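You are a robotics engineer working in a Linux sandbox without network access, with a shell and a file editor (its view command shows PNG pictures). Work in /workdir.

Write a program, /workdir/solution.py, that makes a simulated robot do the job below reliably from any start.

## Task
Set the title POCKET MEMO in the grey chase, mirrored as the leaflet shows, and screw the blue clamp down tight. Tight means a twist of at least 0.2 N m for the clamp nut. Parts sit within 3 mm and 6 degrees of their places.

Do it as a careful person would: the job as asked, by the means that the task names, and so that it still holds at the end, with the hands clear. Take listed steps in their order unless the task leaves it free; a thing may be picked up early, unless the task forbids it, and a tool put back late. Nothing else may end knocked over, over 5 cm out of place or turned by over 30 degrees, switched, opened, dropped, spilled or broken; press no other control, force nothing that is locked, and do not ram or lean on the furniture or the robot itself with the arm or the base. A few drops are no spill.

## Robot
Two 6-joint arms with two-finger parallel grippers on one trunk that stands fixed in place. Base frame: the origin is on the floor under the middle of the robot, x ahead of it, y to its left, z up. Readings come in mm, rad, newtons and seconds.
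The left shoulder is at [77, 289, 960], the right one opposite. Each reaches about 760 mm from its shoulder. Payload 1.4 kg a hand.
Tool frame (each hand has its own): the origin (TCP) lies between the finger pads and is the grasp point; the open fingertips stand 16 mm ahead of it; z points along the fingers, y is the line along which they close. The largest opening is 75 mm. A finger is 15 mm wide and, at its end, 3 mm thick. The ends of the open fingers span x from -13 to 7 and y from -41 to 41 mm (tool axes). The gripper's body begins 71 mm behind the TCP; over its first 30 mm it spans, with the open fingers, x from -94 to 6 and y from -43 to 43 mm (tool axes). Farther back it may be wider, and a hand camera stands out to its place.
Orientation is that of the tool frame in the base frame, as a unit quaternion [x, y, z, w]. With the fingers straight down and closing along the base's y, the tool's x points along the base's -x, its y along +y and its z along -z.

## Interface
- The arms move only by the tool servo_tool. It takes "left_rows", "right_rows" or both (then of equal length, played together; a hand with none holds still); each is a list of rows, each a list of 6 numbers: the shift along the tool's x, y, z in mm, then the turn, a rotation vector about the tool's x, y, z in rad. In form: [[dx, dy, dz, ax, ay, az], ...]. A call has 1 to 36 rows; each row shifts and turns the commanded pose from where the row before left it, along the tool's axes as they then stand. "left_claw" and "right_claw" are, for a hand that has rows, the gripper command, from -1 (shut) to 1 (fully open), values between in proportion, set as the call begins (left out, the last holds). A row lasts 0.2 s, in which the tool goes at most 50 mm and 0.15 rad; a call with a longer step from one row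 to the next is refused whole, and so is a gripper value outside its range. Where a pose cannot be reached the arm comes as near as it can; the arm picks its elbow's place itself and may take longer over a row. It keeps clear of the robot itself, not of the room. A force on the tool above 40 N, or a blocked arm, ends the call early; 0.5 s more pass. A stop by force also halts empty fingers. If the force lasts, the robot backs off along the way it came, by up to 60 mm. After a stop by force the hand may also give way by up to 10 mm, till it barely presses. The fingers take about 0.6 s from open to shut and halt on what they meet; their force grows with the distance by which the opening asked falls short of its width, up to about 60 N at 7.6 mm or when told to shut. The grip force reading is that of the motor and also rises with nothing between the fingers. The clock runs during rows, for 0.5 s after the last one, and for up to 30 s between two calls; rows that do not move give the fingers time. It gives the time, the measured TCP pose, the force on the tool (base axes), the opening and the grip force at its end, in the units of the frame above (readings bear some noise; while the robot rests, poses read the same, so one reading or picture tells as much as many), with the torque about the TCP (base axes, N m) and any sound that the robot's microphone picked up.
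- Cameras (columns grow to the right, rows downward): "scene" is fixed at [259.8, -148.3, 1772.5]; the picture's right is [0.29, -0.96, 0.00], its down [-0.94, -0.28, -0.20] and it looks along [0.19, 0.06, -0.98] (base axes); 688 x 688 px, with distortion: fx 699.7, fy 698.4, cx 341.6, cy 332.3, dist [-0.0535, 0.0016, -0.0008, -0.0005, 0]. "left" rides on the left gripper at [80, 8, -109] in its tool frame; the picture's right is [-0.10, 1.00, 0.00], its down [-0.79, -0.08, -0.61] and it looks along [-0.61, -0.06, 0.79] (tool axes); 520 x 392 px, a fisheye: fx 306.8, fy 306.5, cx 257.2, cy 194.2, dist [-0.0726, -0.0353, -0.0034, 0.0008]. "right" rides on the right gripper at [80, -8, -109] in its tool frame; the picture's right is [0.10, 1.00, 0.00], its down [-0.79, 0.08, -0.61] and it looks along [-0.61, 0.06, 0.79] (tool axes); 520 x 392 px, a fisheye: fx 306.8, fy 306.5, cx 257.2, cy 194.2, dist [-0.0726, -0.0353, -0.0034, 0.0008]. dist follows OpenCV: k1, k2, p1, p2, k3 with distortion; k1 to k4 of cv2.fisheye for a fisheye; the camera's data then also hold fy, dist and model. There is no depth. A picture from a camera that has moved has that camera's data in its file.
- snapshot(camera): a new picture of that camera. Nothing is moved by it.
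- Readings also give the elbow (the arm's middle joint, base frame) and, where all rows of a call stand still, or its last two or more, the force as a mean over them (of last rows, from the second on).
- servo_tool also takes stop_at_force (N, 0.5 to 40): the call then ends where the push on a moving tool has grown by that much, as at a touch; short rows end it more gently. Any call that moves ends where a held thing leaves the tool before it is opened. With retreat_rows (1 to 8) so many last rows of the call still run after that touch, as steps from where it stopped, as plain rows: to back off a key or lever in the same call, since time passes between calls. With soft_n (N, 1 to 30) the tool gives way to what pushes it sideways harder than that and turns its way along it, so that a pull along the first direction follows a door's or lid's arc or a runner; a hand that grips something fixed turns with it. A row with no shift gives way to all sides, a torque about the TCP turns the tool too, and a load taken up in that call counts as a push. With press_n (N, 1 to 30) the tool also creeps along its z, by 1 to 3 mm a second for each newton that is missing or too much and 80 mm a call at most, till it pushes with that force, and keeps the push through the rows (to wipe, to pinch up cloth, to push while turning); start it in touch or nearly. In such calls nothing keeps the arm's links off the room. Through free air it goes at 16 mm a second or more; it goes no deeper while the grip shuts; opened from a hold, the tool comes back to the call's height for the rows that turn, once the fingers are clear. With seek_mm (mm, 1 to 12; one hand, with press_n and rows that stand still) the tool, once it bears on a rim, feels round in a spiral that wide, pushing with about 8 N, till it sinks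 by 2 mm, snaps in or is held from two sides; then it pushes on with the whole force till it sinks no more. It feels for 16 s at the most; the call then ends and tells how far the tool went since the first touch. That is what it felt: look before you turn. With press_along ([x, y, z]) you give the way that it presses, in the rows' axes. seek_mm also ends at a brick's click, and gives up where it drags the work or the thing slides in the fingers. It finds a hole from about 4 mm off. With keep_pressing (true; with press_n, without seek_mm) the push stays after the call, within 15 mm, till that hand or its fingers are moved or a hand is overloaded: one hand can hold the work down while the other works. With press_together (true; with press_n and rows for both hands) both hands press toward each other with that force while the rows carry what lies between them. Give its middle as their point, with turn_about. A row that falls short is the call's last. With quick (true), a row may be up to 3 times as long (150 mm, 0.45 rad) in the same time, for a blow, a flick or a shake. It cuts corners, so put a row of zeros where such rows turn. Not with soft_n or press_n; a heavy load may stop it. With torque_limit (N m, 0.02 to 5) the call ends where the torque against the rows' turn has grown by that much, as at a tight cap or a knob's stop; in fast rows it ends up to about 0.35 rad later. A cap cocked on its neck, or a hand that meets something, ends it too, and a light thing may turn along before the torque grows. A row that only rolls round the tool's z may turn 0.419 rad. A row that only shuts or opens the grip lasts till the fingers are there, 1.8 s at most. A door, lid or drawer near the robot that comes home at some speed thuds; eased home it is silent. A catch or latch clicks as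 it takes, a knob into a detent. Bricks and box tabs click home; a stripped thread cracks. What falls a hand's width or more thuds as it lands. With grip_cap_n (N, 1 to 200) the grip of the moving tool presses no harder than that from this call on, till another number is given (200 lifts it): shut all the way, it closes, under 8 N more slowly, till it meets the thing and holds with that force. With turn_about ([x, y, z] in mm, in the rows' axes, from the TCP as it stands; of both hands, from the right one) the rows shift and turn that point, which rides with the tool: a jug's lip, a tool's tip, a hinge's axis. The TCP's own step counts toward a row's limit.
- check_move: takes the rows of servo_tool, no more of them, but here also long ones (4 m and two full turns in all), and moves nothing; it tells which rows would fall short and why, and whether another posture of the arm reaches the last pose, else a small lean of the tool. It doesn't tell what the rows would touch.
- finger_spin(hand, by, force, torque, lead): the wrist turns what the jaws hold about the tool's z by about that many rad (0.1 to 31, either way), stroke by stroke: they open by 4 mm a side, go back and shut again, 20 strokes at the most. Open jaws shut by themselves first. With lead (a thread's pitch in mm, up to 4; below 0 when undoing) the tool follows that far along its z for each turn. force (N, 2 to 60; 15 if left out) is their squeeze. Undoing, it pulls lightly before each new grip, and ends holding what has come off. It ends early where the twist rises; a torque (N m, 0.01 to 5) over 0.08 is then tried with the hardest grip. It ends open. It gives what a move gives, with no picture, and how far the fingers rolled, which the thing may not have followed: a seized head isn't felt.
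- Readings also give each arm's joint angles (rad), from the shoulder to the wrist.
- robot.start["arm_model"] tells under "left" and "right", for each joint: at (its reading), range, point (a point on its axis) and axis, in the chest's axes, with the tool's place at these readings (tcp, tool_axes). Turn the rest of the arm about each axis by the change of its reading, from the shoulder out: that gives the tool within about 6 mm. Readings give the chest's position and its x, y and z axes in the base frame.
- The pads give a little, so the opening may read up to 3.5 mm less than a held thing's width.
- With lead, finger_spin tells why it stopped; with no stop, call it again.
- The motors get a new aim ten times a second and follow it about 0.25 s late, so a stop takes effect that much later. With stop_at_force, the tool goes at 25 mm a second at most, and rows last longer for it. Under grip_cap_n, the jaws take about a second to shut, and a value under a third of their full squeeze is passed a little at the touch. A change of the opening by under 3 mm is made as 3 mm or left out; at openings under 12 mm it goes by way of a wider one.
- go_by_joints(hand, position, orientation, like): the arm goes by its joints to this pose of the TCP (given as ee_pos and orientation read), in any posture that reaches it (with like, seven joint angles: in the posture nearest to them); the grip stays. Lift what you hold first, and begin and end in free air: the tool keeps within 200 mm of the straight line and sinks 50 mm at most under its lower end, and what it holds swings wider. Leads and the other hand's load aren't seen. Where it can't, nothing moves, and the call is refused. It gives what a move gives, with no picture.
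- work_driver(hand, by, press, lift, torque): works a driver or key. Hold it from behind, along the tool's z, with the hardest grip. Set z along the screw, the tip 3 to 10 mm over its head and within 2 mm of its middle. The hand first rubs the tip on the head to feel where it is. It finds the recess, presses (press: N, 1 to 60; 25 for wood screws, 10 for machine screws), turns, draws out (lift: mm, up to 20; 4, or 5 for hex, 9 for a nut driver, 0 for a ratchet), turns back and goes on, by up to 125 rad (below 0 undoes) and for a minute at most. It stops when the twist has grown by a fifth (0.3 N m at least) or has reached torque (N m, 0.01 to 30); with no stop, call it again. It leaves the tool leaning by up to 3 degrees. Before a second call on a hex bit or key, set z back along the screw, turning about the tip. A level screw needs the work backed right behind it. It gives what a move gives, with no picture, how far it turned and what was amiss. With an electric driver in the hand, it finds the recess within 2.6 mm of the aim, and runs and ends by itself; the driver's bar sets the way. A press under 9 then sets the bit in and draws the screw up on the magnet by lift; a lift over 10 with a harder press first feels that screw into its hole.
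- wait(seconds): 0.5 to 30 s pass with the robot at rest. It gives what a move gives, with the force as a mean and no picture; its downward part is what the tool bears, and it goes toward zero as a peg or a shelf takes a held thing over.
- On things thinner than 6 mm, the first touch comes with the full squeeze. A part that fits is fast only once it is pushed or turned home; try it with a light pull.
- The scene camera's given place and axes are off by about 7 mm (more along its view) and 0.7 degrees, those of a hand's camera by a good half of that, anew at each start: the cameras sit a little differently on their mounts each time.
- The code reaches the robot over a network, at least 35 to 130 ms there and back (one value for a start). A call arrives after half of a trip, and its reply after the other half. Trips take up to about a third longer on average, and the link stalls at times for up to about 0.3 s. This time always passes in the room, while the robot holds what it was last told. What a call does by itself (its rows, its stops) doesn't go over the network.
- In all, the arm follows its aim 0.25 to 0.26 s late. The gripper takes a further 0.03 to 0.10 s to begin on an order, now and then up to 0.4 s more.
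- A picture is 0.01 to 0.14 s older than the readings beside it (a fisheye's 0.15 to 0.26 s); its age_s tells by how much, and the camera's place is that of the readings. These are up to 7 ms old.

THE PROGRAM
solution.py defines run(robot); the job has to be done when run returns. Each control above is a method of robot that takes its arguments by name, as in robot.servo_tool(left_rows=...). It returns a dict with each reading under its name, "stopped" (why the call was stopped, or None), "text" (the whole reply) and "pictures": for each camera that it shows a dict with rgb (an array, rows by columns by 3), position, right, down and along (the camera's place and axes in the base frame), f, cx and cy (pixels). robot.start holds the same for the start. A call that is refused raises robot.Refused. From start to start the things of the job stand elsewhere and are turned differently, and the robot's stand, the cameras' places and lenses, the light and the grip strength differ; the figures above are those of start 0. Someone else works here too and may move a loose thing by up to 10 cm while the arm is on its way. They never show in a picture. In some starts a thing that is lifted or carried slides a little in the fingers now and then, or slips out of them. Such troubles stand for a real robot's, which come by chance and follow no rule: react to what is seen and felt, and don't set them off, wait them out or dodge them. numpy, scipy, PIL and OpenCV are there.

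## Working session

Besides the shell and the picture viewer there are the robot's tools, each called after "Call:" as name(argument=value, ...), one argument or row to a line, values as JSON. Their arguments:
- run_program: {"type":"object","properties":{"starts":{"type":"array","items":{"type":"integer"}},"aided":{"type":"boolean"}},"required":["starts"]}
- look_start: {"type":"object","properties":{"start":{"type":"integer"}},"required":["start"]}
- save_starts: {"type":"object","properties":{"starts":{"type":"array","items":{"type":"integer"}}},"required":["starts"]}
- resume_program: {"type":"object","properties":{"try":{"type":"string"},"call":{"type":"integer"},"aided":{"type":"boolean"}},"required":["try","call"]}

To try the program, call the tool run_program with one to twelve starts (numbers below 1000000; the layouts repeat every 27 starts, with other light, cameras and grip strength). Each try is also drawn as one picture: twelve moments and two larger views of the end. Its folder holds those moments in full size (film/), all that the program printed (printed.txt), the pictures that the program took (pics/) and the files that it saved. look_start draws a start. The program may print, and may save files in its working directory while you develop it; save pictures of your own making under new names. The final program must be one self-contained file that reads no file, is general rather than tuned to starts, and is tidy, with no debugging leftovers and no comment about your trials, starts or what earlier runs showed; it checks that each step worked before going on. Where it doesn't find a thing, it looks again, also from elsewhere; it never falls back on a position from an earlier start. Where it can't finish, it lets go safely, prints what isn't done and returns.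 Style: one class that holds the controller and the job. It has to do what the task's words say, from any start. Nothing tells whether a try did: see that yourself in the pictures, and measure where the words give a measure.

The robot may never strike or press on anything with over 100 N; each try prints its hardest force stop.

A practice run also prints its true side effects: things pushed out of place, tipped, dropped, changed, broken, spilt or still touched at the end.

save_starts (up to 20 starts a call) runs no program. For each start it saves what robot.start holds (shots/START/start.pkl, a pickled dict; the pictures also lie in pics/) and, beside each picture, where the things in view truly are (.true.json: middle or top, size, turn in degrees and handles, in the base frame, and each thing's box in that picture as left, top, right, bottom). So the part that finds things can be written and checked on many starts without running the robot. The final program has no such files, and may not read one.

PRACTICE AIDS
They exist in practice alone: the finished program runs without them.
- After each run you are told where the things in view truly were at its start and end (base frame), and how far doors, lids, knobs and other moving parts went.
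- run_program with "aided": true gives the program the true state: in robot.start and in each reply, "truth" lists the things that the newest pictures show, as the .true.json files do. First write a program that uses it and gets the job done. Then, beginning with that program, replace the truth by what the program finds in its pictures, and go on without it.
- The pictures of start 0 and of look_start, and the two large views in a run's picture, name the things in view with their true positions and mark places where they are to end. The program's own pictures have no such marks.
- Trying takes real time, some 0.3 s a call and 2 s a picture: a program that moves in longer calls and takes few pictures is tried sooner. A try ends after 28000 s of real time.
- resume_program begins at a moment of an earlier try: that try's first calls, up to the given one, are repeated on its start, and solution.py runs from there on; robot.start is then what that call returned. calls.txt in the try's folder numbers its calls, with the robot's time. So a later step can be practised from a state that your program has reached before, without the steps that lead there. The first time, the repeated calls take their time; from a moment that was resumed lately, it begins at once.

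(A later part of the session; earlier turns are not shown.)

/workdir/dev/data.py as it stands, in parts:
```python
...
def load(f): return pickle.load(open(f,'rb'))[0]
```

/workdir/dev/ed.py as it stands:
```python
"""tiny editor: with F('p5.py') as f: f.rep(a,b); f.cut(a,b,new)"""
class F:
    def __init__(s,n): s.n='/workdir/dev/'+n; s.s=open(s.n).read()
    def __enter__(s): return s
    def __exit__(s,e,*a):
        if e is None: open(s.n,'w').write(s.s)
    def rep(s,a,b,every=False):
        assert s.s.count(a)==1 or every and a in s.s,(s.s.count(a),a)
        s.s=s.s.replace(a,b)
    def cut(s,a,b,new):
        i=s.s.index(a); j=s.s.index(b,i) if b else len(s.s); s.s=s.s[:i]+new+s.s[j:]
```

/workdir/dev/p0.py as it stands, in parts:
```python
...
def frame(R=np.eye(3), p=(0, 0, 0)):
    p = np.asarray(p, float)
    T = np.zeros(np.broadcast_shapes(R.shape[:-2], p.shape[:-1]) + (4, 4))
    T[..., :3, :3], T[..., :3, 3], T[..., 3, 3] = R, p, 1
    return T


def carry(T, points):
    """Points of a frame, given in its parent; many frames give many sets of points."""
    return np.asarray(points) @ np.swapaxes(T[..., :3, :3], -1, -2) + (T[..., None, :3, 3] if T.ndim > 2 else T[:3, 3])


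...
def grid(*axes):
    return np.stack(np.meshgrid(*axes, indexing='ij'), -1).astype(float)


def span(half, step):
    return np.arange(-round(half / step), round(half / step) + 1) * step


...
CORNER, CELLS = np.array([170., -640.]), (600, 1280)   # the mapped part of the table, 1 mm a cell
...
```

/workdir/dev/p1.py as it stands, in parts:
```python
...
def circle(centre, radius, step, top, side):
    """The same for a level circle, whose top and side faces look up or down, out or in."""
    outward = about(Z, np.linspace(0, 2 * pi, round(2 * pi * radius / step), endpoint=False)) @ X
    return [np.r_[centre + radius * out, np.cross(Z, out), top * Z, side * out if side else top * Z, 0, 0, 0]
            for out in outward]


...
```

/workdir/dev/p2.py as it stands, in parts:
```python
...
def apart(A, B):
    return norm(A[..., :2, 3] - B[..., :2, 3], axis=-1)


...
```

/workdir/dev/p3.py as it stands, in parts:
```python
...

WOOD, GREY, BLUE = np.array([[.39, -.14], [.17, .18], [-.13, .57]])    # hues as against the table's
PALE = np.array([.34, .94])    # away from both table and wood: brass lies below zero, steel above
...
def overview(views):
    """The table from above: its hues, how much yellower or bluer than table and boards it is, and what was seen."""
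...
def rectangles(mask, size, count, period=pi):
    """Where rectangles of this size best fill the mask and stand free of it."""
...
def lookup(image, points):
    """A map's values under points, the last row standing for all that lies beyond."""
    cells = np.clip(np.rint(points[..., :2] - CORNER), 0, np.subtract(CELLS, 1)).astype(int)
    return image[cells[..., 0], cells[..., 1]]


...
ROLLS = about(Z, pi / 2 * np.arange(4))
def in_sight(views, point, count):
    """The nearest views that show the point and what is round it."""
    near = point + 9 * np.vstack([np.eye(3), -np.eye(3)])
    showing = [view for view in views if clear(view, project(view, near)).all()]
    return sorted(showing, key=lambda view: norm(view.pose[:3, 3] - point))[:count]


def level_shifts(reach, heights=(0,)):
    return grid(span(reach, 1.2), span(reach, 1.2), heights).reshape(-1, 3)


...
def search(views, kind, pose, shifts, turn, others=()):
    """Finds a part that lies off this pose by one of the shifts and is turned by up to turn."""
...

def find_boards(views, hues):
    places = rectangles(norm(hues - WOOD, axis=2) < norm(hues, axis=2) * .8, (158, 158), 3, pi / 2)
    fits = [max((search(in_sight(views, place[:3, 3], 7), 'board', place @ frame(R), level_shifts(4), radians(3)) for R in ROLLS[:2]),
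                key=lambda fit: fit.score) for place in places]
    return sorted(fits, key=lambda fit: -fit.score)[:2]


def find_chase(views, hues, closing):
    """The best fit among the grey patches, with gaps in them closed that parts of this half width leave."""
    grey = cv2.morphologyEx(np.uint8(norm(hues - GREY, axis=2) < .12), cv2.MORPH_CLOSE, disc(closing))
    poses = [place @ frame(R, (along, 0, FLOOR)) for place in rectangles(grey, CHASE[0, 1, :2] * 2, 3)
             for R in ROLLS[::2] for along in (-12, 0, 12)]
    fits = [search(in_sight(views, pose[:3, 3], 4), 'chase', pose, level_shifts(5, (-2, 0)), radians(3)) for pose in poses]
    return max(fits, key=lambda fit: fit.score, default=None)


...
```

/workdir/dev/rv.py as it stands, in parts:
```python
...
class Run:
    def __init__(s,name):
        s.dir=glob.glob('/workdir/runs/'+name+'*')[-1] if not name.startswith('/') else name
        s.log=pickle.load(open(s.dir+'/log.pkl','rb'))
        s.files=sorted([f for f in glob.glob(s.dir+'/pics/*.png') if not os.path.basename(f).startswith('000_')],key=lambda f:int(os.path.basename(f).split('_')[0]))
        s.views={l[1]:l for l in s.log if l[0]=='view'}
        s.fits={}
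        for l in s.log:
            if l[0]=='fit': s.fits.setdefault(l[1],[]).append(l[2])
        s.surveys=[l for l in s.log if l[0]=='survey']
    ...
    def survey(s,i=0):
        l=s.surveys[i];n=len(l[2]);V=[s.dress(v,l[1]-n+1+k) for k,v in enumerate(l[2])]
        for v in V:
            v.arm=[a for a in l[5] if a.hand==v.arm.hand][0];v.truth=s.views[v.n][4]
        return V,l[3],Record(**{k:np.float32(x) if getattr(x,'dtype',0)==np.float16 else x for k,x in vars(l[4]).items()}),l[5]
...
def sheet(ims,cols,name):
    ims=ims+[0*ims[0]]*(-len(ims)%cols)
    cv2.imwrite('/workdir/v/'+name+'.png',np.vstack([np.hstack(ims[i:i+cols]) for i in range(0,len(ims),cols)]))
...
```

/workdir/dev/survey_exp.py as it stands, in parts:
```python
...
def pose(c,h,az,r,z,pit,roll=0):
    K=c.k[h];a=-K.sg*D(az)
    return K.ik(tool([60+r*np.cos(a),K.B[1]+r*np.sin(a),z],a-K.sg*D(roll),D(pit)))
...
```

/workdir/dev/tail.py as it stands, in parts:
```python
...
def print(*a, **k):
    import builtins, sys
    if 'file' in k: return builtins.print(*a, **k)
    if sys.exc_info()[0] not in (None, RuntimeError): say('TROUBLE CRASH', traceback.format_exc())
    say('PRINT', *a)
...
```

```bash
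cd /workdir/dev; ./d 031 5 101 104 | cut -c1-160; ./d 031 5 167 200 | grep -v glide | cut -c1-420; echo; ./d 031 10 144 178 | grep -v glide| cut -c1-320; echo;  ./d 031 17 185 216 | grep -v glide| cut -c1-320; echo;  ./d 031 24 110 142 | grep -v glide| cut -c1-320
```

```text
530 p101 track E 0.56/132 (579.4 69.9 750.5 y-144.7 t0.3) T:e [0.6 0.1 1.5] y-144 t0
532 p101 glide miss [-0.0 0.4 -0.6|-0.2 0.0 -0.1]
533 p102 track E 0.30/102 (576.8 73.8 748.6 y-147.6 t0.1) T:e [ 3.2 -3.8 3.4] y-144 t0
535 p102 glide miss [-0.4 -0.2 -0.7|0.0 0.1 -0.0]
537 p102 glide miss [-0.5 0.5 -1.1|0.0 -0.0 -0.3]
538 p103 TROUBLE the E is not where it was lastfit 0.26/106
538 p103 PRINT Looking again: the E is not where it was
543 p103 glide miss [1.3 0.0 0.5|-0.0 -0.2 0.0]
897 p167 check_grip 0.57/87 w15.9 at [ 0.1 -0.1 16.1] pitch 0.7 T:m [ 0.4 1.6 -0.9] y122 t1
897 p167 track chase 0.37/846 (284.5 61.0 753.2 y121.9 t0.3) T:cha [-0.5 1. 1.8] y122 t0
897 p167 sight [-17.3 -13.0 46.6|0.4 -0.1 0.0]
900 p167 steer to [-17. -11.8 15.5] lack [ 1.4 1.4 -0.6]
902 p167 steer to [ 1. -19.3 15.5] lack [ 1.1 -2.8 0.4]
906 p167 steer to [ 57.1 -15.8 13.5] lack [ 4.2 -0.8 -1.4]
910 p167 steer to [ 55.1 -15.8 11.5] lack [ 1.5 -0.6 -1.4]
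915 p168 track chase 0.39/595 (285.3 61.1 753.7 y122.0 t0.2) T:cha [-1.3 0.9 1.3] y122 t0
915 p168 track M 0.49/131 (270.8 114.9 765.3 y126.1 t0.4) T:m [-1.8 1.1 0.7] y122 t0
915 p168 confirm M OFF [-0.8 -0.4 0.3|0.0 0.0 0.0]
915 p168 fill E ======== call 631
921 p169 TROUBLE the block is not where it was lastfit 0.00/0
921 p169 PRINT Looking again: the block is not where it was
1005 p196 find_all call 707
1005 p196 fill E ======== call 707
1005 p196 take E left (586.6 342.8 753.1 y-51.6 t0.1) tool (581.9 339.0 768.0 y-141.6 t33.0) open 34 cost 2.1 call 707
1046 p197 track E 0.62/119 (587.4 348.6 752.8 y-50.5 t0.3) T:e [-6.4 -4.6 7.2] y-51 t0
1048 p198 track E 0.57/119 (588.8 348.9 752.3 y-51.6 t0.2) T:e [-7.8 -4.9 7.7] y-51 t0
1051 p199 track E 0.45/121 (591.8 351.5 753.6 y-52.6 t0.4)
1057 p200 track E 0.41/120 (592.5 351.6 752.6 y-49.2 t0.3)

817 p144 check_grip 0.61/89 w15.8 at [ 0.5 0. 17.5] pitch 0.0 T:m [ 0.4 -2.5 -0.6] y119 t1
824 p145 check_grip 0.62/90 w15.8 at [ 0.7 0.1 17.3] pitch 0.2 T:m [ 0.6 -2. -0.4] y-144 t1
824 p145 track chase 0.46/965 (358.8 -92.8 753.2 y-144.5 t0.1) T:cha [ 0.2 -2.2 1.8] y-145 t0
824 p145 sight [-14.8 -11.3 46.2|0.0 -0.2 0.1]
826 p145 steer to [-17. -11.8 15.5] lack [0.3 0.5 0.2]
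829 p145 steer to [ 1. -19.3 15.5] lack [ 3.4 -1.7 -1.4]
831 p145 steer to [ 29.1 -15.8 13.5] lack [ 3.6 0.6 -1.4]
835 p145 steer to [ 27.1 -15.8 11.5] lack [ 0.5 0. -1.3]
841 p146 track chase 0.44/1061 (359.0 -93.1 753.9 y-144.5 t0.2) T:cha [-0. -1.9 1.1] y-145 t0
841 p146 track M 0.58/111 (328.8 -94.8 765.9 y-145.1 t0.1) T:m [ 0.2 -2.2 0.1] y-145 t0
841 p146 confirm M OFF [-0.5 -0.4 0.3|0.0 0.0 0.0]
841 p146 fill O ======== call 585
841 p146 TROUBLE no hand gets at the block lastfit 0.58/111
841 p146 PRINT Looking again: no hand gets at the block
917 p173 find_all call 655
917 p173 fill O ======== call 655
952 p174 track block 0.53/77 (377.1 159.0 748.5 y75.7 t90.0) T:o [-0.1 -3. -0.5] y76 t90
952 p174 identify O
952 p174 take O right (377.0 158.5 748.6 y76.0 t89.8) tool (366.8 159.4 759.2 y178.0 t45.0) open 36 cost 3.5 call 660
962 p175 track O 0.72/124 (376.3 159.0 748.2 y75.4 t89.8) T:o [ 0.7 -3. -0.2] y76 t90
966 p176 track O 0.66/124 (377.5 158.0 747.9 y75.4 t90.0) T:o [-0.5 -2. 0.1] y76 t90
971 p177 check_grip 0.74/54 w13.1 at [-1.2 -0. 14.8] pitch 45.8 T:o [ 0.4 -1.7 -2. ] y87 t90
971 p177 put (351.5 -260.3 764.7 y86.2 t39.0)
980 p178 check_grip 0.68/55 w13.1 at [-1.9 -0. 16. ] pitch 45.3 T:o [ 1.2 -1.3 2.4] y-5 t7

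1018 p185 check_grip 0.47/30 w15.7 at [ 1.3 0.2 15.6] pitch 45.8 T:o [ -1.5 3.6 -12.4] y-68 t9
1027 p186 track block 0.37/41 (320.9 -189.9 762.9 y112.6 t0.1) T:o [ -0.9 3.9 -10.9] y-69 t0
1027 p186 identify block
1037 p187 TROUBLE the block is not where it was lastfit 0.35/75
1037 p187 PRINT Looking again: the block is not where it was
1117 p214 find_all call 795
1117 p214 fill O ======== call 795
1158 p215 track O 0.69/126 (318.7 -187.1 751.5 y-69.0 t0.2) T:o [1.3 1.1 0.5] y-69 t0
1158 p215 nick side -1 depth 0.096 detail 0.90
1162 p216 track O 0.66/124 (316.7 -187.5 751.5 y-69.1 t0.3) T:o [3.3 1.5 0.5] y-69 t0
1162 p216 nick side -1 depth 0.267 detail 1.01
1162 p216 take O right (316.7 -187.5 751.5 y-69.1 t0.0) tool (316.0 -185.6 768.7 y-69.1 t0.0) open 32 cost 0.0 call 804

664 p110 check_grip 0.67/79 w15.7 at [ 1.7 -0.2 18.8] pitch -0.6 T:e [-1.8 3.7 1.6] y141 t1
664 p110 track chase 0.40/828 (294.3 2.6 754.6 y140.4 t0.7) T:cha [-0.3 2.4 0.4] y141 t0
664 p110 sight [-16.5 -12.6 43.7|0.0 -0.4 0.6]
667 p110 steer to [-15. -11.8 15.5] lack [1.5 0.1 0.2]
670 p110 steer to [ 3. -19.3 15.5] lack [ 3.8 -5. -2.5]
673 p110 steer to [ 43.1 -15.8 13.5] lack [ 6. -1. -1.6]
676 p110 steer to [ 41.1 -15.8 11.5] lack [ 3.1 -0.8 -0.3]
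682 p111 track chase 0.42/858 (294.8 1.5 755.0 y140.8 t0.6) T:cha [-0.8 3.5 0. ] y141 t0
682 p111 track E 0.61/103 (274.9 38.2 766.5 y141.0 t0.6) T:e [-0.9 3.8 -0.5] y141 t0
682 p111 confirm E OFF [-1.5 -0.1 -0.0|0.0 0.0 0.0]
682 p111 fill M ======== call 472
687 p112 TROUBLE the block is not where it was lastfit 0.34/55
687 p112 PRINT Looking again: the block is not where it was
771 p139 find_all call 548
771 p139 fill M ======== call 548
808 p140 track block 0.42/60 (448.1 319.5 747.2 y-103.7 t89.8) T:m [-1.1 4.5 0.8] y22 t90
808 p140 take block left (448.1 319.5 747.2 y-103.7 t89.8) tool (448.2 321.5 759.5 y85.1 t3.0) open 38 cost 2.6 call 553
813 p141 track block 0.54/76 (446.7 319.5 746.5 y-55.9 t89.9) T:m [0.3 4.5 1.5] y22 t90
817 p142 track block 0.33/73 (446.9 313.4 747.2 y110.8 t90.0) T:m [ 0.1 10.6 0.8] y22 t90
```

```bash
cd /workdir/dev; cat > a.py <<'EOF'
from rv import *
R=Run('031_start5');ims=[]
for i in range(len(R.surveys)):
    V,things,g,arms=R.survey(i)
    print(i,len(V),[(t.kind,t.pose[:3,3].round().tolist()) for t in things if t.seat is None and t.pose[1,3]>200])
    im=np.uint8(np.dstack([g.height*10,g.bare*100,g.level*20]).clip(0,255))
    for t in things: cv2.circle(im,(int(t.pose[1,3]+640),int(t.pose[0,3]-170)),8,(255,255,255),1)
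    ims.append(cv2.resize(im[::-1,::-1],None,fx=.5,fy=.5))
sheet(ims,2,'r')
for v in V:
    for u in v.truth:
        if 'board' in u['name']: print(u['name'],u['centre'],u['yaw'])
EOF
python3 a.py | sort -u; ./d 031 5 197 204 | cut -c1-200
```

```text
0 24 [('clamp', [314.0, 207.0, 750.0]), ('K', [519.0, 234.0, 760.0]), ('E', [584.0, 343.0, 760.0]), ('R', [527.0, 276.0, 760.0]), ('T', [418.0, 232.0, 751.0])]
1 24 [('clamp', [313.0, 207.0, 750.0]), ('K', [518.0, 233.0, 760.0]), ('R', [526.0, 276.0, 760.0]), ('T', [417.0, 231.0, 751.0]), ('block', [585.0, 344.0, 754.0]), ('block', [529.0, 445.0, 746.0])]
2 24 [('clamp', [313.0, 207.0, 750.0]), ('R', [527.0, 276.0, 760.0]), ('T', [418.0, 232.0, 751.0]), ('F', [583.0, 343.0, 760.0]), ('block', [530.0, 446.0, 746.0])]
3 24 [('clamp', [313.0, 207.0, 750.0]), ('E', [587.0, 343.0, 753.0]), ('R', [525.0, 276.0, 759.0]), ('block', [290.0, 639.0, 752.0])]
type board [495.0, -120.0, 746.0] -90.0
type board [525.0, 277.0, 746.0] -94.0
1046 p197 track E 0.62/119 (587.4 348.6 752.8 y-50.5 t0.3) T:e [-6.4 -4.6 7.2] y-51 t0
1047 p197 glide miss [2.8 1.1 4.9|0.3 -0.5 0.4]
1048 p198 track E 0.57/119 (588.8 348.9 752.3 y-51.6 t0.2) T:e [-7.8 -4.9 7.7] y-51 t0
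1050 p198 glide miss [2.1 1.5 3.0|0.2 -0.6 -0.0]
1051 p199 track E 0.45/121 (591.8 351.5 753.6 y-52.6 t0.4)
1054 p199 glide miss [-0.0 -0.0 -0.8|0.1 0.2 0.2]
1056 p199 glide miss [-1.1 1.0 -1.0|0.2 0.5 0.2]
1057 p200 track E 0.41/120 (592.5 351.6 752.6 y-49.2 t0.3)
1059 p200 glide miss [0.5 0.0 1.0|-0.0 -0.3 0.1]
1061 p200 glide miss [2.7 -0.2 2.3|0.1 -0.5 0.4]
1062 p201 track E 0.46/121 (593.7 352.1 752.8 y-51.3 t0.5)
1064 p201 glide miss [0.3 0.3 0.7|-0.1 -0.1 -0.3]
1066 p201 glide miss [1.4 1.8 -0.1|-0.1 -0.4 0.3]
1067 p202 track E 0.45/120 (593.5 353.0 752.2 y-52.0 t0.3)
1070 p202 glide miss [-0.6 -0.5 -0.6|0.1 0.0 -0.0] load 0.4
1072 p203 check_grip 0.42/37 w10.4 at [ 4.7 -0.1 17.2] pitch -44.8
1072 p203 put (377.1 172.6 770.0 y123.2 t33.0)
1078 p204 check_grip 0.43/37 w10.4 at [ 4.6 -0.2 16.8] pitch -48.0 T:e [-5.5 10.7 8.9] y-148 t1
1080 p204 glide miss [-0.2 -0.5 -0.3|-0.1 0.3 -0.0] load 0.4
1085 p204 glide miss [1.6 0.1 0.6|-0.1 -0.4 -0.1]
```

View /workdir/v/r.png

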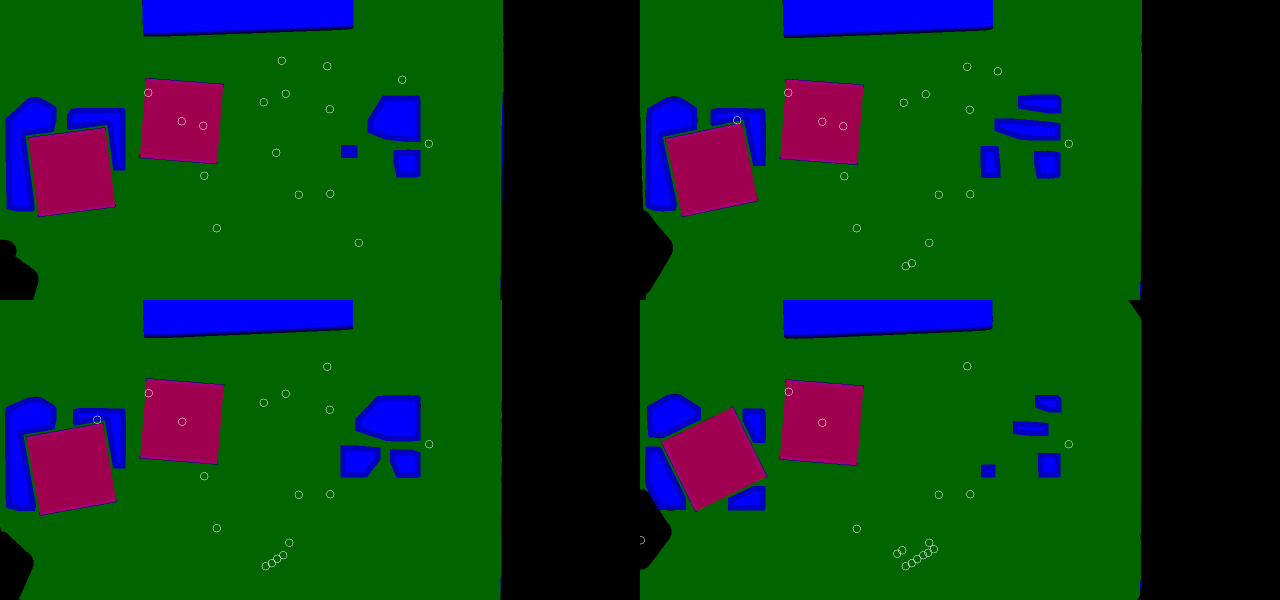

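```bash
cd /workdir/dev; cat > a.py <<'EOF'
from rv import *
R=Run('031_start5');ims=[]
V,things,g,arms=R.survey(0)
hues,odd,seen=overview(V)
print([a.green for a in arms])
for p in [(495,-120),(525,277),(470,-100),(540,-160),(400,0),(400,-300),(450,500)]:
    c=np.int32(p-CORNER);print(p,hues[c[0]-8:c[0]+8,c[1]-8:c[1]+8].mean((0,1)))
mask=norm(hues - WOOD, axis=2) < norm(hues, axis=2) * .8
for p in rectangles(mask,(158,158),5,pi/2): print(p[:3,3],[round(search(in_sight(V, p[:3, 3], 7), 'board', p @ frame(Q), level_shifts(4), radians(3)).score,2) for Q in ROLLS[:2]])
im=np.uint8(np.dstack([hues[...,1]*200+100,mask*120,hues[...,0]*300+60]).clip(0,255))[::-1,::-1]
a=np.hstack([V[i].rgb[:,:,::-1] for i in (3,5)]);a=np.pad(a,((0,0),(0,240),(0,0)))
cv2.imwrite('/workdir/v/r.png',np.vstack([im,a]))
EOF
python3 a.py
```

```text
[array([-0.11, -0.15], dtype=float32), array([-0.09, -0.15], dtype=float32)]
(495, -120) [ 0.14 -0.06]
(525, 277) [ 0.51 -0.33]
(470, -100) [ 0.17 -0.1 ]
(540, -160) [ 0.15 -0.06]
(400, 0) [-0. -0.]
(400, -300) [0.06 0.  ]
(450, 500) [ 0.33 -0.61]
[526.5 276.5 740. ] [np.float64(0.45), np.float64(0.32)]
[426.5 498.5 740. ] [np.float64(0.18), np.float64(0.18)]
```

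View /workdir/v/r.png

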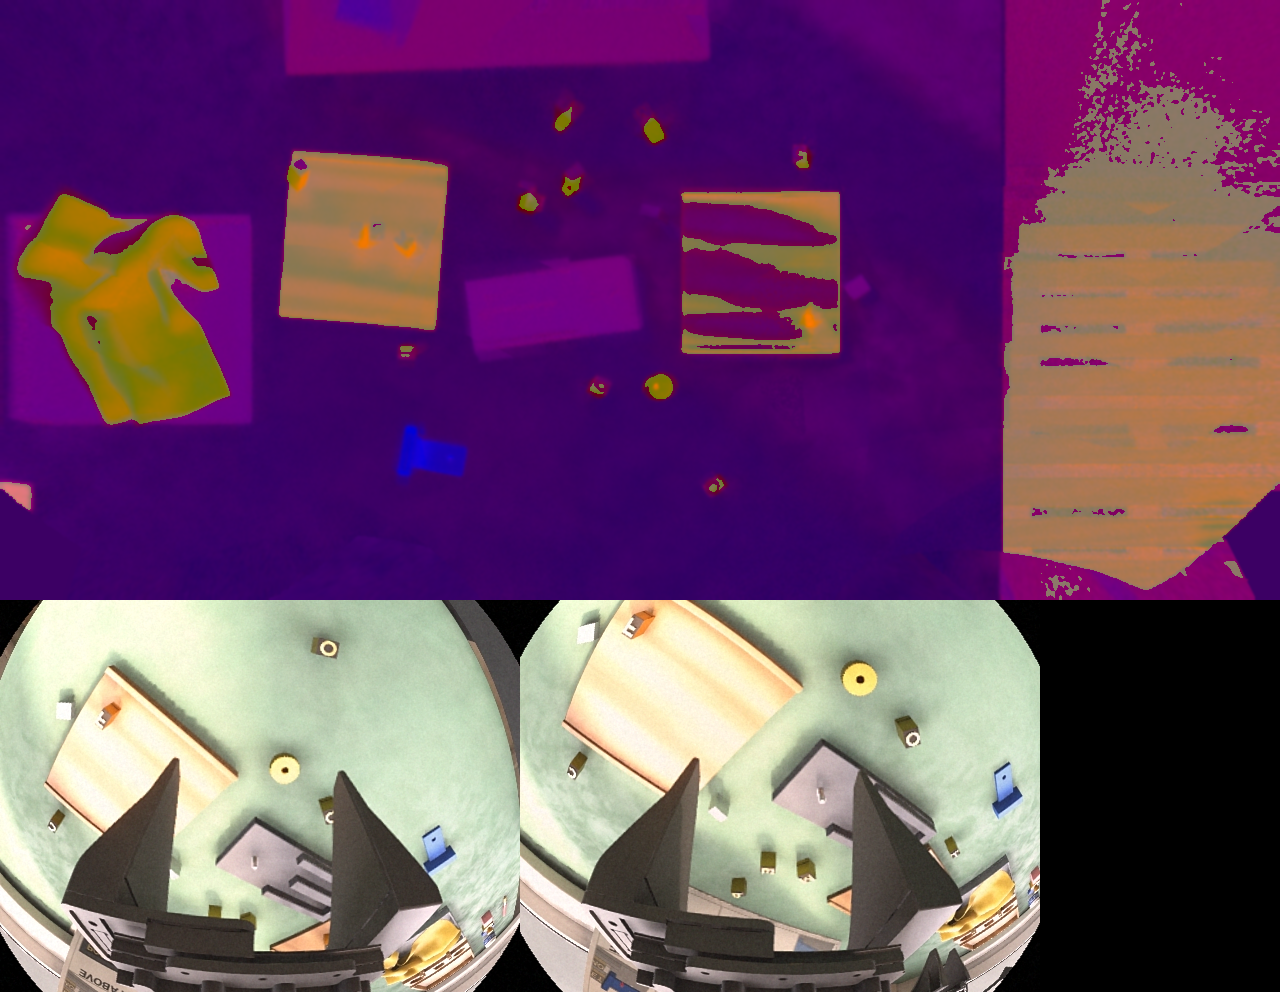

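```bash
cd /workdir/dev; cat > e.py <<'EOF'
from ed import F
with F('p3.py') as f:
    f.cut("def find_boards(views, hues):", "def find_chase(", '''def find_boards(views, hues):
    """The two best fits among the patches that are yellower than the table, which bright light may bleach."""
    places, boards = [], []
    for least in (.35, .2, .1, .05):
        found = rectangles(hues @ (1, -1) > least, (158, 158), 3, pi / 2)
        places += [place for place in found if all(apart(place, other) > 4 for other in places)]
    fits = [search(in_sight(views, place[:3, 3], 7), 'board', place @ frame(R), level_shifts(4), radians(3))
            for place in places for R in ROLLS[:2]]
    for fit in sorted(fits, key=lambda fit: -fit.score):
        if all(apart(fit.pose, board.pose) > 150 for board in boards):
            boards.append(fit)
    return boards[:2]


''')
    f.rep("WOOD, GREY, BLUE = np.array([[.39, -.14], [.17, .18], [-.13, .57]])", "GREY, BLUE = np.array([[.17, .18], [-.13, .57]])")
EOF
python3 e.py; grep -n "WOOD" p*.py; cat > a.py <<'EOF'
from rv import *
import time
for name in sys.argv[1:]:
    d=glob.glob('/workdir/runs/'+name)[-1]
    if os.path.exists(d+'/ov.pkl') and int(name[:3])<16: V,_,tr,_=pickle.load(open(d+'/ov.pkl','rb'))
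    else: V=Run(d).survey(0)[0]
    for v in V: v.ground=None
    hues,odd,seen=overview(V);t=time.time()
    B=find_boards(V,hues);t=time.time()-t;c=find_chase(V,hues,0)
    f=lambda p:hues[tuple(np.int32(p[:2]-CORNER))]
    g=lambda T,h:np.median(lookup(hues,carry(T,grid(span(h,5),span(25,5),[0]).reshape(-1,3))),0)
    print(name,'%.1fs'%t,' '.join('%s %.2f w%.2f'%(b.pose[:2,3].round(),b.score,g(b.pose,60)@(1,-1)) for b in B),'chase %.2f'%c.score,g(c.pose,70),flush=True)
EOF
ls ../runs | grep -E "^(009|029|031)_" | xargs -P 2 -n 15 python3 a.py
```

```text
009_start108 2.6s [546. 130.] 0.58 w0.56 [ 489. -269.] 0.46 w0.56 chase 0.54 [0.19 0.18]
029_start22 2.5s [494. 281.] 0.56 w0.55 [ 386. -148.] 0.48 w0.56 chase 0.49 [0.19 0.18]
009_start111 2.6s [495. 129.] 0.57 w0.57 [ 495. -313.] 0.41 w0.52 chase 0.54 [0.18 0.17]
029_start25 2.8s [495. 333.] 0.46 w0.57 [495. -68.] 0.39 w0.56 chase 0.39 [0.19 0.17]
009_start113 3.0s [527. 277.] 0.48 w0.52 [ 497. -122.] 0.47 w0.55 chase 0.47 [0.19 0.18]
029_start3 2.7s [495. 130.] 0.52 w0.54 [ 495. -314.] 0.43 w0.57 chase 0.45 [0.2  0.13]
009_start115 2.5s [ 510. -258.] 0.57 w0.52 [489. 183.] 0.54 w0.60 chase 0.50 [0.18 0.18]
029_start6 2.8s [ 564. -107.] 0.58 w0.48 [546. 281.] 0.57 w0.51 chase 0.46 [0.19 0.17]
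009_start118 2.9s [486. 192.] 0.53 w0.61 [ 511. -227.] 0.50 w0.59 chase 0.37 [0.2  0.16]
029_start7 2.7s [489. 183.] 0.57 w0.60 [ 509. -259.] 0.55 w0.48 chase 0.57 [0.18 0.18]
009_start120 2.7s [495. 281.] 0.59 w0.57 [ 496. -121.] 0.47 w0.59 chase 0.49 [0.19 0.18]
031_start10 2.7s [486. 193.] 0.59 w0.54 [ 511. -225.] 0.55 w0.47 chase 0.51 [0.17 0.18]
009_start123 2.5s [495. 182.] 0.57 w0.60 [ 418. -241.] 0.42 w0.58 chase 0.51 [0.18 0.18]
031_start12 2.8s [494. 281.] 0.55 w0.53 [ 495. -120.] 0.50 w0.55 chase 0.40 [0.19 0.18]
009_start125 2.6s [495. 231.] 0.50 w0.43 [ 496. -169.] 0.42 w0.41 chase 0.38 [0.18 0.18]
031_start17 2.6s [ 497. -171.] 0.50 w0.57 [495. 230.] 0.47 w0.57 chase 0.38 [0.18 0.18]
009_start130 2.6s [494. 281.] 0.51 w0.42 [ 386. -148.] 0.44 w0.45 chase 0.48 [0.17 0.18]
031_start22 2.9s [494. 280.] 0.54 w0.56 [ 386. -148.] 0.46 w0.57 chase 0.47 [0.18 0.18]
009_start132 2.4s [496. 228.] 0.56 w0.54 [ 495. -172.] 0.53 w0.58 chase 0.52 [0.18 0.18]
031_start24 2.9s [496. 228.] 0.53 w0.59 [ 496. -173.] 0.51 w0.60 chase 0.54 [0.19 0.17]
009_start133 2.7s [494. 332.] 0.40 w0.50 [494. -68.] 0.38 w0.52 chase 0.46 [0.19 0.18]
031_start25 2.9s [495. 332.] 0.44 w0.57 [495. -70.] 0.43 w0.57 chase 0.42 [0.19 0.17]
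009_start134 2.8s [ 496. -223.] 0.58 w0.62 [496. 178.] 0.54 w0.63 chase 0.54 [0.18 0.18]
031_start26 2.9s [496. 178.] 0.54 w0.61 [ 495. -222.] 0.50 w0.60 chase 0.52 [0.18 0.18]
029_start0 3.0s [545. 129.] 0.55 w0.55 [ 489. -269.] 0.38 w0.54 chase 0.52 [0.18 0.17]
031_start4 2.9s [ 515. -125.] 0.48 w0.54 [478. 274.] 0.45 w0.51 chase 0.47 [0.21 0.14]
029_start12 2.7s [494. 281.] 0.54 w0.53 [ 495. -120.] 0.53 w0.55 chase 0.39 [0.19 0.18]
031_start5 2.9s [ 497. -123.] 0.52 w0.25 [527. 276.] 0.48 w0.47 chase 0.53 [0.18 0.17]
029_start15 2.6s [495. 183.] 0.56 w0.59 [ 418. -242.] 0.48 w0.60 chase 0.46 [0.19 0.16]
031_start7 2.5s [489. 183.] 0.57 w0.60 [ 510. -258.] 0.54 w0.50 chase 0.55 [0.19 0.18]
```

```bash
cd /workdir/dev; ./d 031 17 172 187 | cut -c1-180; python3 rv.py 031_start17 182 183 184 185 186 187 -c 3 -s 130
```

```text
935 p172 track M 0.70/149 (300.1 -268.2 751.9 y-77.8 t0.1) T:m [0.9 1.2 0.1] y-78 t0
938 p172 glide miss [-0.1 0.6 -0.5|0.1 -0.1 -0.0]
939 p173 track M 0.69/149 (299.5 -268.2 751.7 y-78.2 t0.1) T:m [1.5 1.2 0.3] y-78 t0
942 p173 glide miss [-0.3 -0.1 -0.2|0.1 -0.1 -0.1] load 0.4
943 p174 check_grip 0.67/91 w15.8 at [ 0.4 0.1 17.4] pitch -0.1 T:m [ 1.3 0.9 -1.4] y-78 t1
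948 p175 check_grip 0.55/91 w15.8 at [ 0.5 0. 17.2] pitch -0.3 T:m [ 1.2 0.8 -0.2] y-129 t1
948 p175 track chase 0.42/980 (295.2 -6.3 753.1 y-129.0 t0.5) T:cha [1.8 2.3 1.9] y-129 t0
948 p175 sight [-16.8 -10.6 45.9|0.8 -0.7 0.3]
950 p175 glide miss [-0.4 -0.3 1.3|-0.1 0.3 0.1] load 0.4
950 p175 steer to [-17. -11.8 15.5] lack [ 0.6 -0.2 1.3]
953 p175 glide miss [-3.2 -0.7 -1.3|-0.3 0.5 0.3] load 0.4
953 p175 steer to [ 1. -19.3 15.5] lack [ 2.7 -2.1 -1.3]
955 p175 glide miss [-2.7 -3.6 -1.8|-0.6 0.4 0.1] load 0.4
955 p175 steer to [ 29.1 -15.8 13.5] lack [ 4.7 0.3 -1.8]
959 p175 glide miss [-0.9 -0.8 -1.0|-0.3 0.2 0.0] load 0.4
959 p175 steer to [ 27.1 -15.8 11.5] lack [ 1.3 -0.2 -1. ]
963 p175 glide miss [-0.3 0.4 0.0|-0.0 -0.0 0.0]
964 p176 track chase 0.47/1164 (296.3 -6.2 754.1 y-129.2 t0.2) T:cha [0.7 2.2 0.9] y-129 t0
964 p176 track M 0.49/130 (269.4 -16.2 765.7 y-129.2 t0.4) T:m [-1.4 2.2 0.3] y-129 t0
964 p176 confirm M OFF [-1.4 1.2 0.2|0.0 0.0 0.0]
964 p176 fill O ======== call 674
973 p177 track block 0.51/76 (552.3 129.8 746.9 y111.9 t89.9) T:o [-1.3 -1.8 0.1] y115 t90
973 p177 take block right (552.3 129.8 746.9 y111.9 t89.9) tool (550.8 119.8 762.1 y-104.6 t45.0) open 38 cost 8.5 call 679
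984 p178 track block 0.59/74 (547.5 125.3 745.0 y-152.1 t89.9) T:o [3.5 2.7 2. ] y115 t90
986 p178 glide miss [-3.8 -0.3 -6.5|-0.1 0.7 0.5]
987 p179 track block 0.59/75 (547.2 126.0 747.0 y-150.4 t89.9) T:o [ 3.8 2. -0. ] y115 t90
989 p179 glide miss [-1.0 0.5 1.9|0.2 0.2 0.2]
990 p180 track block 0.46/65 (546.1 122.6 744.6 y-80.1 t89.8) T:o [4.9 5.4 2.4] y115 t90
992 p180 glide miss [-2.4 -1.9 -7.5|-0.3 0.5 -0.1]
995 p180 glide miss [2.3 1.1 2.4|0.3 -0.4 0.1]
996 p181 track block 0.56/63 (546.1 120.2 744.7 y-62.7 t89.7) T:o [4.9 7.8 2.3] y115 t90
998 p181 glide miss [-1.1 1.2 -1.2|-0.0 -0.1 0.1]
1000 p181 glide miss [0.3 -0.6 0.4|0.0 -0.1 -0.1]
1001 p182 track block 0.60/62 (545.5 118.0 745.0 y-52.4 t89.8) T:o [ 5.5 10. 2. ] y115 t90
1003 p182 glide miss [0.5 0.5 -1.3|0.1 0.1 -0.1]
1005 p182 glide miss [0.6 0.4 -1.3|-0.1 0.1 -0.0]
1006 p183 track block 0.55/62 (545.1 116.1 745.0 y-45.2 t89.8)
1009 p183 glide miss [0.6 0.6 1.4|-0.1 0.2 0.0] load 0.4
1010 p184 check_grip 0.36/33 w15.5 at [ 3.4 0.1 13.6] pitch 42.4
1010 p184 put (328.7 -206.2 760.3 y115.6 t39.0)
1018 p185 check_grip 0.47/30 w15.7 at [ 1.3 0.2 15.6] pitch 45.8 T:o [ -1.5 3.6 -12.4] y-68 t9
1020 p185 glide miss [2.4 -4.1 -11.3|-2.2 -1.3 1.1] load 0.4
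1022 p185 glide miss [2.3 -4.6 -12.5|-2.2 -1.5 1.1] load 0.4
1026 p185 glide miss [-1.7 0.3 2.1|0.0 0.4 0.0]
1027 p186 track block 0.37/41 (320.9 -189.9 762.9 y112.6 t0.1) T:o [ -0.9 3.9 -10.9] y-69 t0
1027 p186 identify block
1037 p187 TROUBLE the block is not where it was lastfit 0.35/75
1037 p187 PRINT Looking again: the block is not where it was
1041 p187 glide miss [0.2 0.3 -0.2|0.1 0.0 0.0]
```

View /workdir/v/r.png

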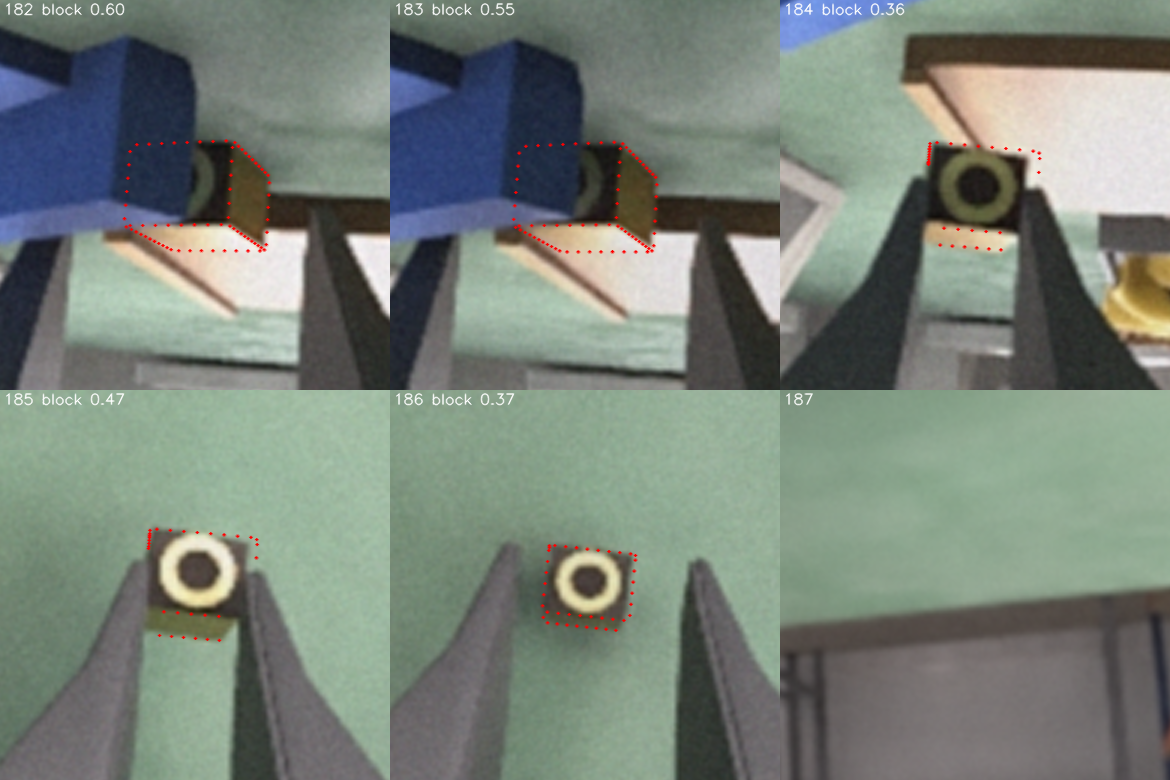

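```bash
cd /workdir/dev; cat p2.py | sed -n 1,143p; cat tplan.py; cat mkres.py
```

```text
# ---------------------------------------------------------------- calibration

def toned(rgb):
    return cv2.GaussianBlur(np.float32((rgb / 130) ** 1.3 * 100), (0, 0), .5)


def fit_mount(views, mount):
    """The camera's true pose on the hand, from the outline of the open fingers."""
    view = Record(**vars(views[0]))
    view.tone = toned(np.percentile([other.rgb for other in views], 70, axis=0))
    view.free, view.field, view.pose = np.ones_like(view.free), None, mount
    shifts = grid(span(11, .7), span(11, .7), span(10, 2)).reshape(-1, 3) @ mount[:3, :3].T
    support, _ = sweep([view], 'fingers', np.eye(4), [0], shifts)
    fit = refine([view], 'fingers', frame(p=shifts[support.argmax()]), loose(4, 4, .4, .4))
    return inv(fit.pose) @ mount if fit.score > .55 else None


def aim(view):
    """Sets the camera's pose from the arm's model, with its change by the arm's errors and slack."""
    arm, count = view.arm, len(ERRORS)
    trials = np.r_[arm.errors, view.slack] + 1e-4 * np.eye(count + 7, count + 6, -1)
    poses = true_tool(arm.hand, view.q + trials[:, count:], trials[:, :count]) @ arm.mount
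    view.pose, view.change = poses[0], between(poses[0], poses[1:]).T / 1e-4


def adjust(views, marks, blurs):
    """Fits the arms' errors, the views' slack and the things' poses to the marks, in ever sharper rounds."""
    arms, things = ({id(item): item for item in items}.values()
                    for items in ([view.arm for view in views], [mark.thing for mark in marks]))
    for thing in things:
        thing.step = between(thing.guess, thing.pose)
    unknowns = ([(arm.errors, arm.learnt, arm.doubt) for arm in arms] + [(view.slack, 0 * SLACK, SLACK) for view in views]
                + [(thing.step, 0 * thing.step, np.diag(thing.spread)) for thing in things])
    ends = np.cumsum([len(values) for values, _, _ in unknowns])
    cells = {id(values): np.arange(end - len(values), end) for (values, _, _), end in zip(unknowns, ends)}
    for blur in blurs:
        now, expected, doubt = map(np.concatenate, zip(*unknowns))
        matrix, vector = np.diag(doubt ** -2), (expected - now) / doubt ** 2
        for mark in marks:
            view, thing = mark.view, mark.thing
            gap, change = misfit(mark, thing.pose)
            swing = np.cross(view.change[3:].T, thing.pose[:3, 3] - view.pose[:3, 3]).T
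            change = change @ np.hstack([-view.change - np.vstack([swing, 0 * swing]), np.eye(6)])
            weights = mark.weights * min(.7, 50 / mark.weights.sum())
            weighted = change.T * weights / (blur ** 2 + np.average(gap ** 2, weights=weights))
            index = np.concatenate([cells[id(values)] for values in (view.arm.errors, view.slack, thing.step)])
            matrix[np.ix_(index, index)] += weighted @ change
            vector[index] += weighted @ gap
        step = np.linalg.solve(matrix, vector)
        for values, _, _ in unknowns:
            values += step[cells[id(values)]]
        for view in views:
            aim(view)
        for thing in things:
            thing.pose = nudged(thing.guess, thing.step)


def sighted(sighting, height):
    """Where a glyph that was seen would be at this height."""
    eye, pose = sighting.view.pose[:3, 3], sighting.view.pose @ sighting.local
    return frame(about(Z, heading(pose[:3, 0])), eye + (pose[:3, 3] - eye) * (height - eye[2]) / (pose[2, 3] - eye[2]))


def gather(sightings, reach):
    """Joins the sightings of each glyph to a standing letter with its marks."""
    things, top = [], TABLE + BOARD / 2 + TYPE_HEIGHT
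    for sighting in sorted(sightings, key=lambda sighting: -sighting.score):
        pose = shifted(sighted(sighting, top), -TYPE_HEIGHT / 2 * Z)
        round_glyph = sighting.kind == 'O'
        alike = [thing for thing in things if thing.kind == sighting.kind and apart(thing.pose, pose) < reach
                 and (round_glyph or abs(between(thing.pose, pose)[5]) < .35)]
        thing = min(alike, key=lambda thing: apart(thing.pose, pose), default=None)
        if thing is None:
            thing = Record(kind=sighting.kind, pose=pose, guess=pose, spread=loose(40, 5, .01, 10), marks=[], score=0)
            things.append(thing)
        if all(mark.view is not sighting.view for mark in thing.marks):
            points = np.array([X, -X, Y, -Y] * 2) * (0 if round_glyph else 4)
            thing.score += sighting.score - .68
            thing.marks.append(Record(view=sighting.view, thing=thing, points=points + Z * TYPE_HEIGHT / 2,
                                      pixels=project(sighting.view, points, sighting.view.pose @ sighting.local),
                                      normals=np.repeat(np.eye(2), 4, 0), weights=np.ones(8)))
    return sorted(things, key=lambda thing: -thing.score)


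def apart(A, B):
    return norm(A[..., :2, 3] - B[..., :2, 3], axis=-1)


def corners(box):
    return grid(*zip(*box)).reshape(-1, 3)


def extent(kind, pose):
    """The heights of a part's lowest and highest point."""
    if kind == 'nut':
        return pose[2, 3] + np.array([-1, 1]) * (NUT_RADIUS * norm(pose[:2, 2]) + NUT_HEIGHT / 2 * abs(pose[2, 2]))
    return np.sort(carry(pose, corners(SHAPES[kind].bounds))[:, 2])[[0, -1]]


def rested(kind, pose, levels):
    """The pose with the part's lowest point on the nearest of these levels."""
    return shifted(pose, Z * min(np.subtract(levels, extent(kind, pose)[0]), key=abs))


def around(things, pose, reach=110):
    return [thing for thing in things if 3 < norm(thing.pose[:3, 3] - pose[:3, 3]) < reach]


def edge_marks(views, things):
    """The things' edges in each view that shows them well."""
    marks, shifts = [], grid(span(3, 1), span(3, 1), [0]).reshape(-1, 3)
    for thing in things:
        others = around(things, thing.pose)
        for view in views:
            if norm(thing.pose[:3, 3] - view.pose[:3, 3]) > 330:
                continue
            support, count = sweep([view], thing.kind, thing.pose, [0], shifts, others)
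            if count.max() > .3 * len(SHAPES[thing.kind].points):
                fit = refine([view], thing.kind, shifted(thing.pose, shifts[support.argmax()]), loose(2, 1.5, .7, 2), others)
                marks += [Record(thing=thing, **vars(mark)) for mark in fit.marks if fit.score > .45]
    return marks


def calibrate(views, levels):
    """Learns the arms' errors from the letters that stand about on these levels, and returns those letters."""
    for reach, kinds in ((45, 'PCKEMRF'), (20, GLYPHS), (9, GLYPHS)):
        sightings = [one for view in views for one in read_letters(view, TABLE + BOARD / 2 + TYPE_HEIGHT)]
        letters = [thing for thing in gather([one for one in sightings if one.kind in kinds], reach)
                   if thing.score > (.5 if thing.kind == 'T' else .2) and len(thing.marks) > 1]
        adjust(views, [mark for thing in letters for mark in thing.marks], np.geomspace(reach / 2, 1, 6))
    marks = edge_marks(views, letters)
    adjust(views, marks, (1, 1))
    heights, offsets = np.array([thing.pose[2, 3] - TYPE_HEIGHT / 2 for thing in letters]), span(5, .25)
    misses = abs(heights - offsets[:, None] - levels[:, None, None]).min(0)
    offset = offsets[(np.minimum(misses, 2).sum(1) + (offsets / 3) ** 2).argmin()]
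    for thing in letters:
        thing.guess = rested(thing.kind, shifted(thing.pose, -offset * Z), levels)
        thing.spread = loose(10, .3 if abs(thing.guess[2, 3] + offset - thing.pose[2, 3]) < 2 else 5, .01, 10)
    adjust(views, marks, (1, 1))
    adjust(views, edge_marks(views, letters), (1, 1))
    return letters
"""plans the whole job on surveyed layouts, with perfect execution"""
from rv import *
import time
class Dry(Typesetter):
    def __init__(s,things,ground,arms):
        s.things,s.ground,s.arms,s.chase,s.surveys,s.todo,s.out=things,ground,arms,things[0],1,list(seats()),[]
        ground.chase=s.chase
        for a in arms: a.held=None
    def pick(s,g,t): a=g.arm;a.held,a.carried,a.grip,a.width=t,g.carried,g,g.width;s.out.append('%s%s%s'%(t.kind[:2],g.arm.hand[0],'%.0f'%g.cost if hasattr(g,'cost') else '!'))
    def put(s,a,tool): a.held.pose=rested(a.held.kind,levelled(tool@a.carried),[TABLE]);a.held=None
    def carry_chase(s,g,w):
        s.chase.pose=w.tools[-1]@g.carried;s.out.append('CHASE%s(soft %.1f lift %d)'%(g.arm.hand[0],softness(g.arm,solve(g.arm,w.tools[0])),w.lift))
    def find_nick(s,t): t.nick=1;return True
    def identify(s,t): t.kind=next(k for k in 'POCKETM' if sum(x.kind==k for x in s.things)<STOCK[k]);s.out.append('id')
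    def go(s):
        s.site_chase()
        for kind,seat in s.todo:
            t=s.fetch(kind);t.seat=seat;t.pose=s.chase.pose@seat;s.setter.held=None
def layouts():
    out={}
    for f in sorted(glob.glob('/workdir/runs/0*/log.pkl')):
        n=int(f.split('start')[1].split('/')[0])%27
        if int(f[14:17])>=16:
            L=pickle.load(open(f,'rb'));S=[l for l in L if l[0]=='survey']
            if S: out[n]=S[0][3],Record(**{k:np.float32(x) if getattr(x,'dtype',0)==np.float16 else x for k,x in vars(S[0][4]).items()}),S[0][5]
    for f in sorted(glob.glob('/workdir/runs/0*/ov.pkl')):
        n=int(f.split('start')[1].split('/')[0])%27
        if n not in out:
            V,T,tr,_=pickle.load(open(f,'rb'));s=Dry.__new__(Dry);s.things,s.chase,s.phantoms=[],None,[];[setattr(v,'ground',None) for v in V];s.find_all(V,[])
            out[n]=s.things,s.ground,[Record(hand=a.hand,errors=a.errors) for a in {v.arm.hand:v.arm for v in V}.values()]
    pickle.dump(out,open('plans.pkl','wb'))
if __name__=='__main__':
    if 'new' in sys.argv: layouts()
    for n,l in sorted(pickle.load(open('plans.pkl','rb')).items()):
        if any(a.isdigit() for a in sys.argv) and str(n) not in sys.argv: continue
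        d=Dry(*l);t=time.time()
        try: d.go()
        except RuntimeError as e: d.out.append('FAIL '+str(e))
        print(n,len(d.things),'%.0fs'%(time.time()-t),' '.join(d.out),flush=True)
"""mkres.py RUN PIC : writes x5.py that restores the state after picture PIC (a confirm picture or a survey's end)"""
from rv import *
import zlib,base64
R=Run(sys.argv[1]);n=int(sys.argv[2])
nxt=R.views[n+1][3]
S=[l for l in R.surveys if l[1]<=n][-1]
arms={a.hand:a for a in S[5]}
for k in range(S[1]+1,n+1): a=R.views[k][2].arm;arms[a.hand]=a
blob=base64.b64encode(zlib.compress(pickle.dumps((nxt,S[4],list(arms.values())))))
open('x5.py','w').write('''
import zlib, base64
def DEV(me):
    things, ground, arms = pickle.loads(zlib.decompress(base64.b64decode(%r)))
    me.things, me.chase, me.surveys = things, things[0], 1
    me.ground = Record(**{k: np.float64(x) if getattr(x, 'dtype', 0) == np.float16 else x for k, x in vars(ground).items()}); me.ground.chase = me.chase
    for t in me.seated(): t.seat = frame(p=t.seat[:3, 3])
    model_chase(me.seated())
    for arm, old in zip(me.arms, arms):
        for k in ('errors', 'learnt', 'doubt', 'mount', 'given', 'green', 'leads'): setattr(arm, k, getattr(old, k))
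    me.setter = min(me.arms, key=lambda arm: awkwardness(arm, me.chase.pose))
    real = Typesetter.survey
    def skip(s): Typesetter.survey = real
    Typesetter.survey = skip
    me.work()
'''%blob)
```

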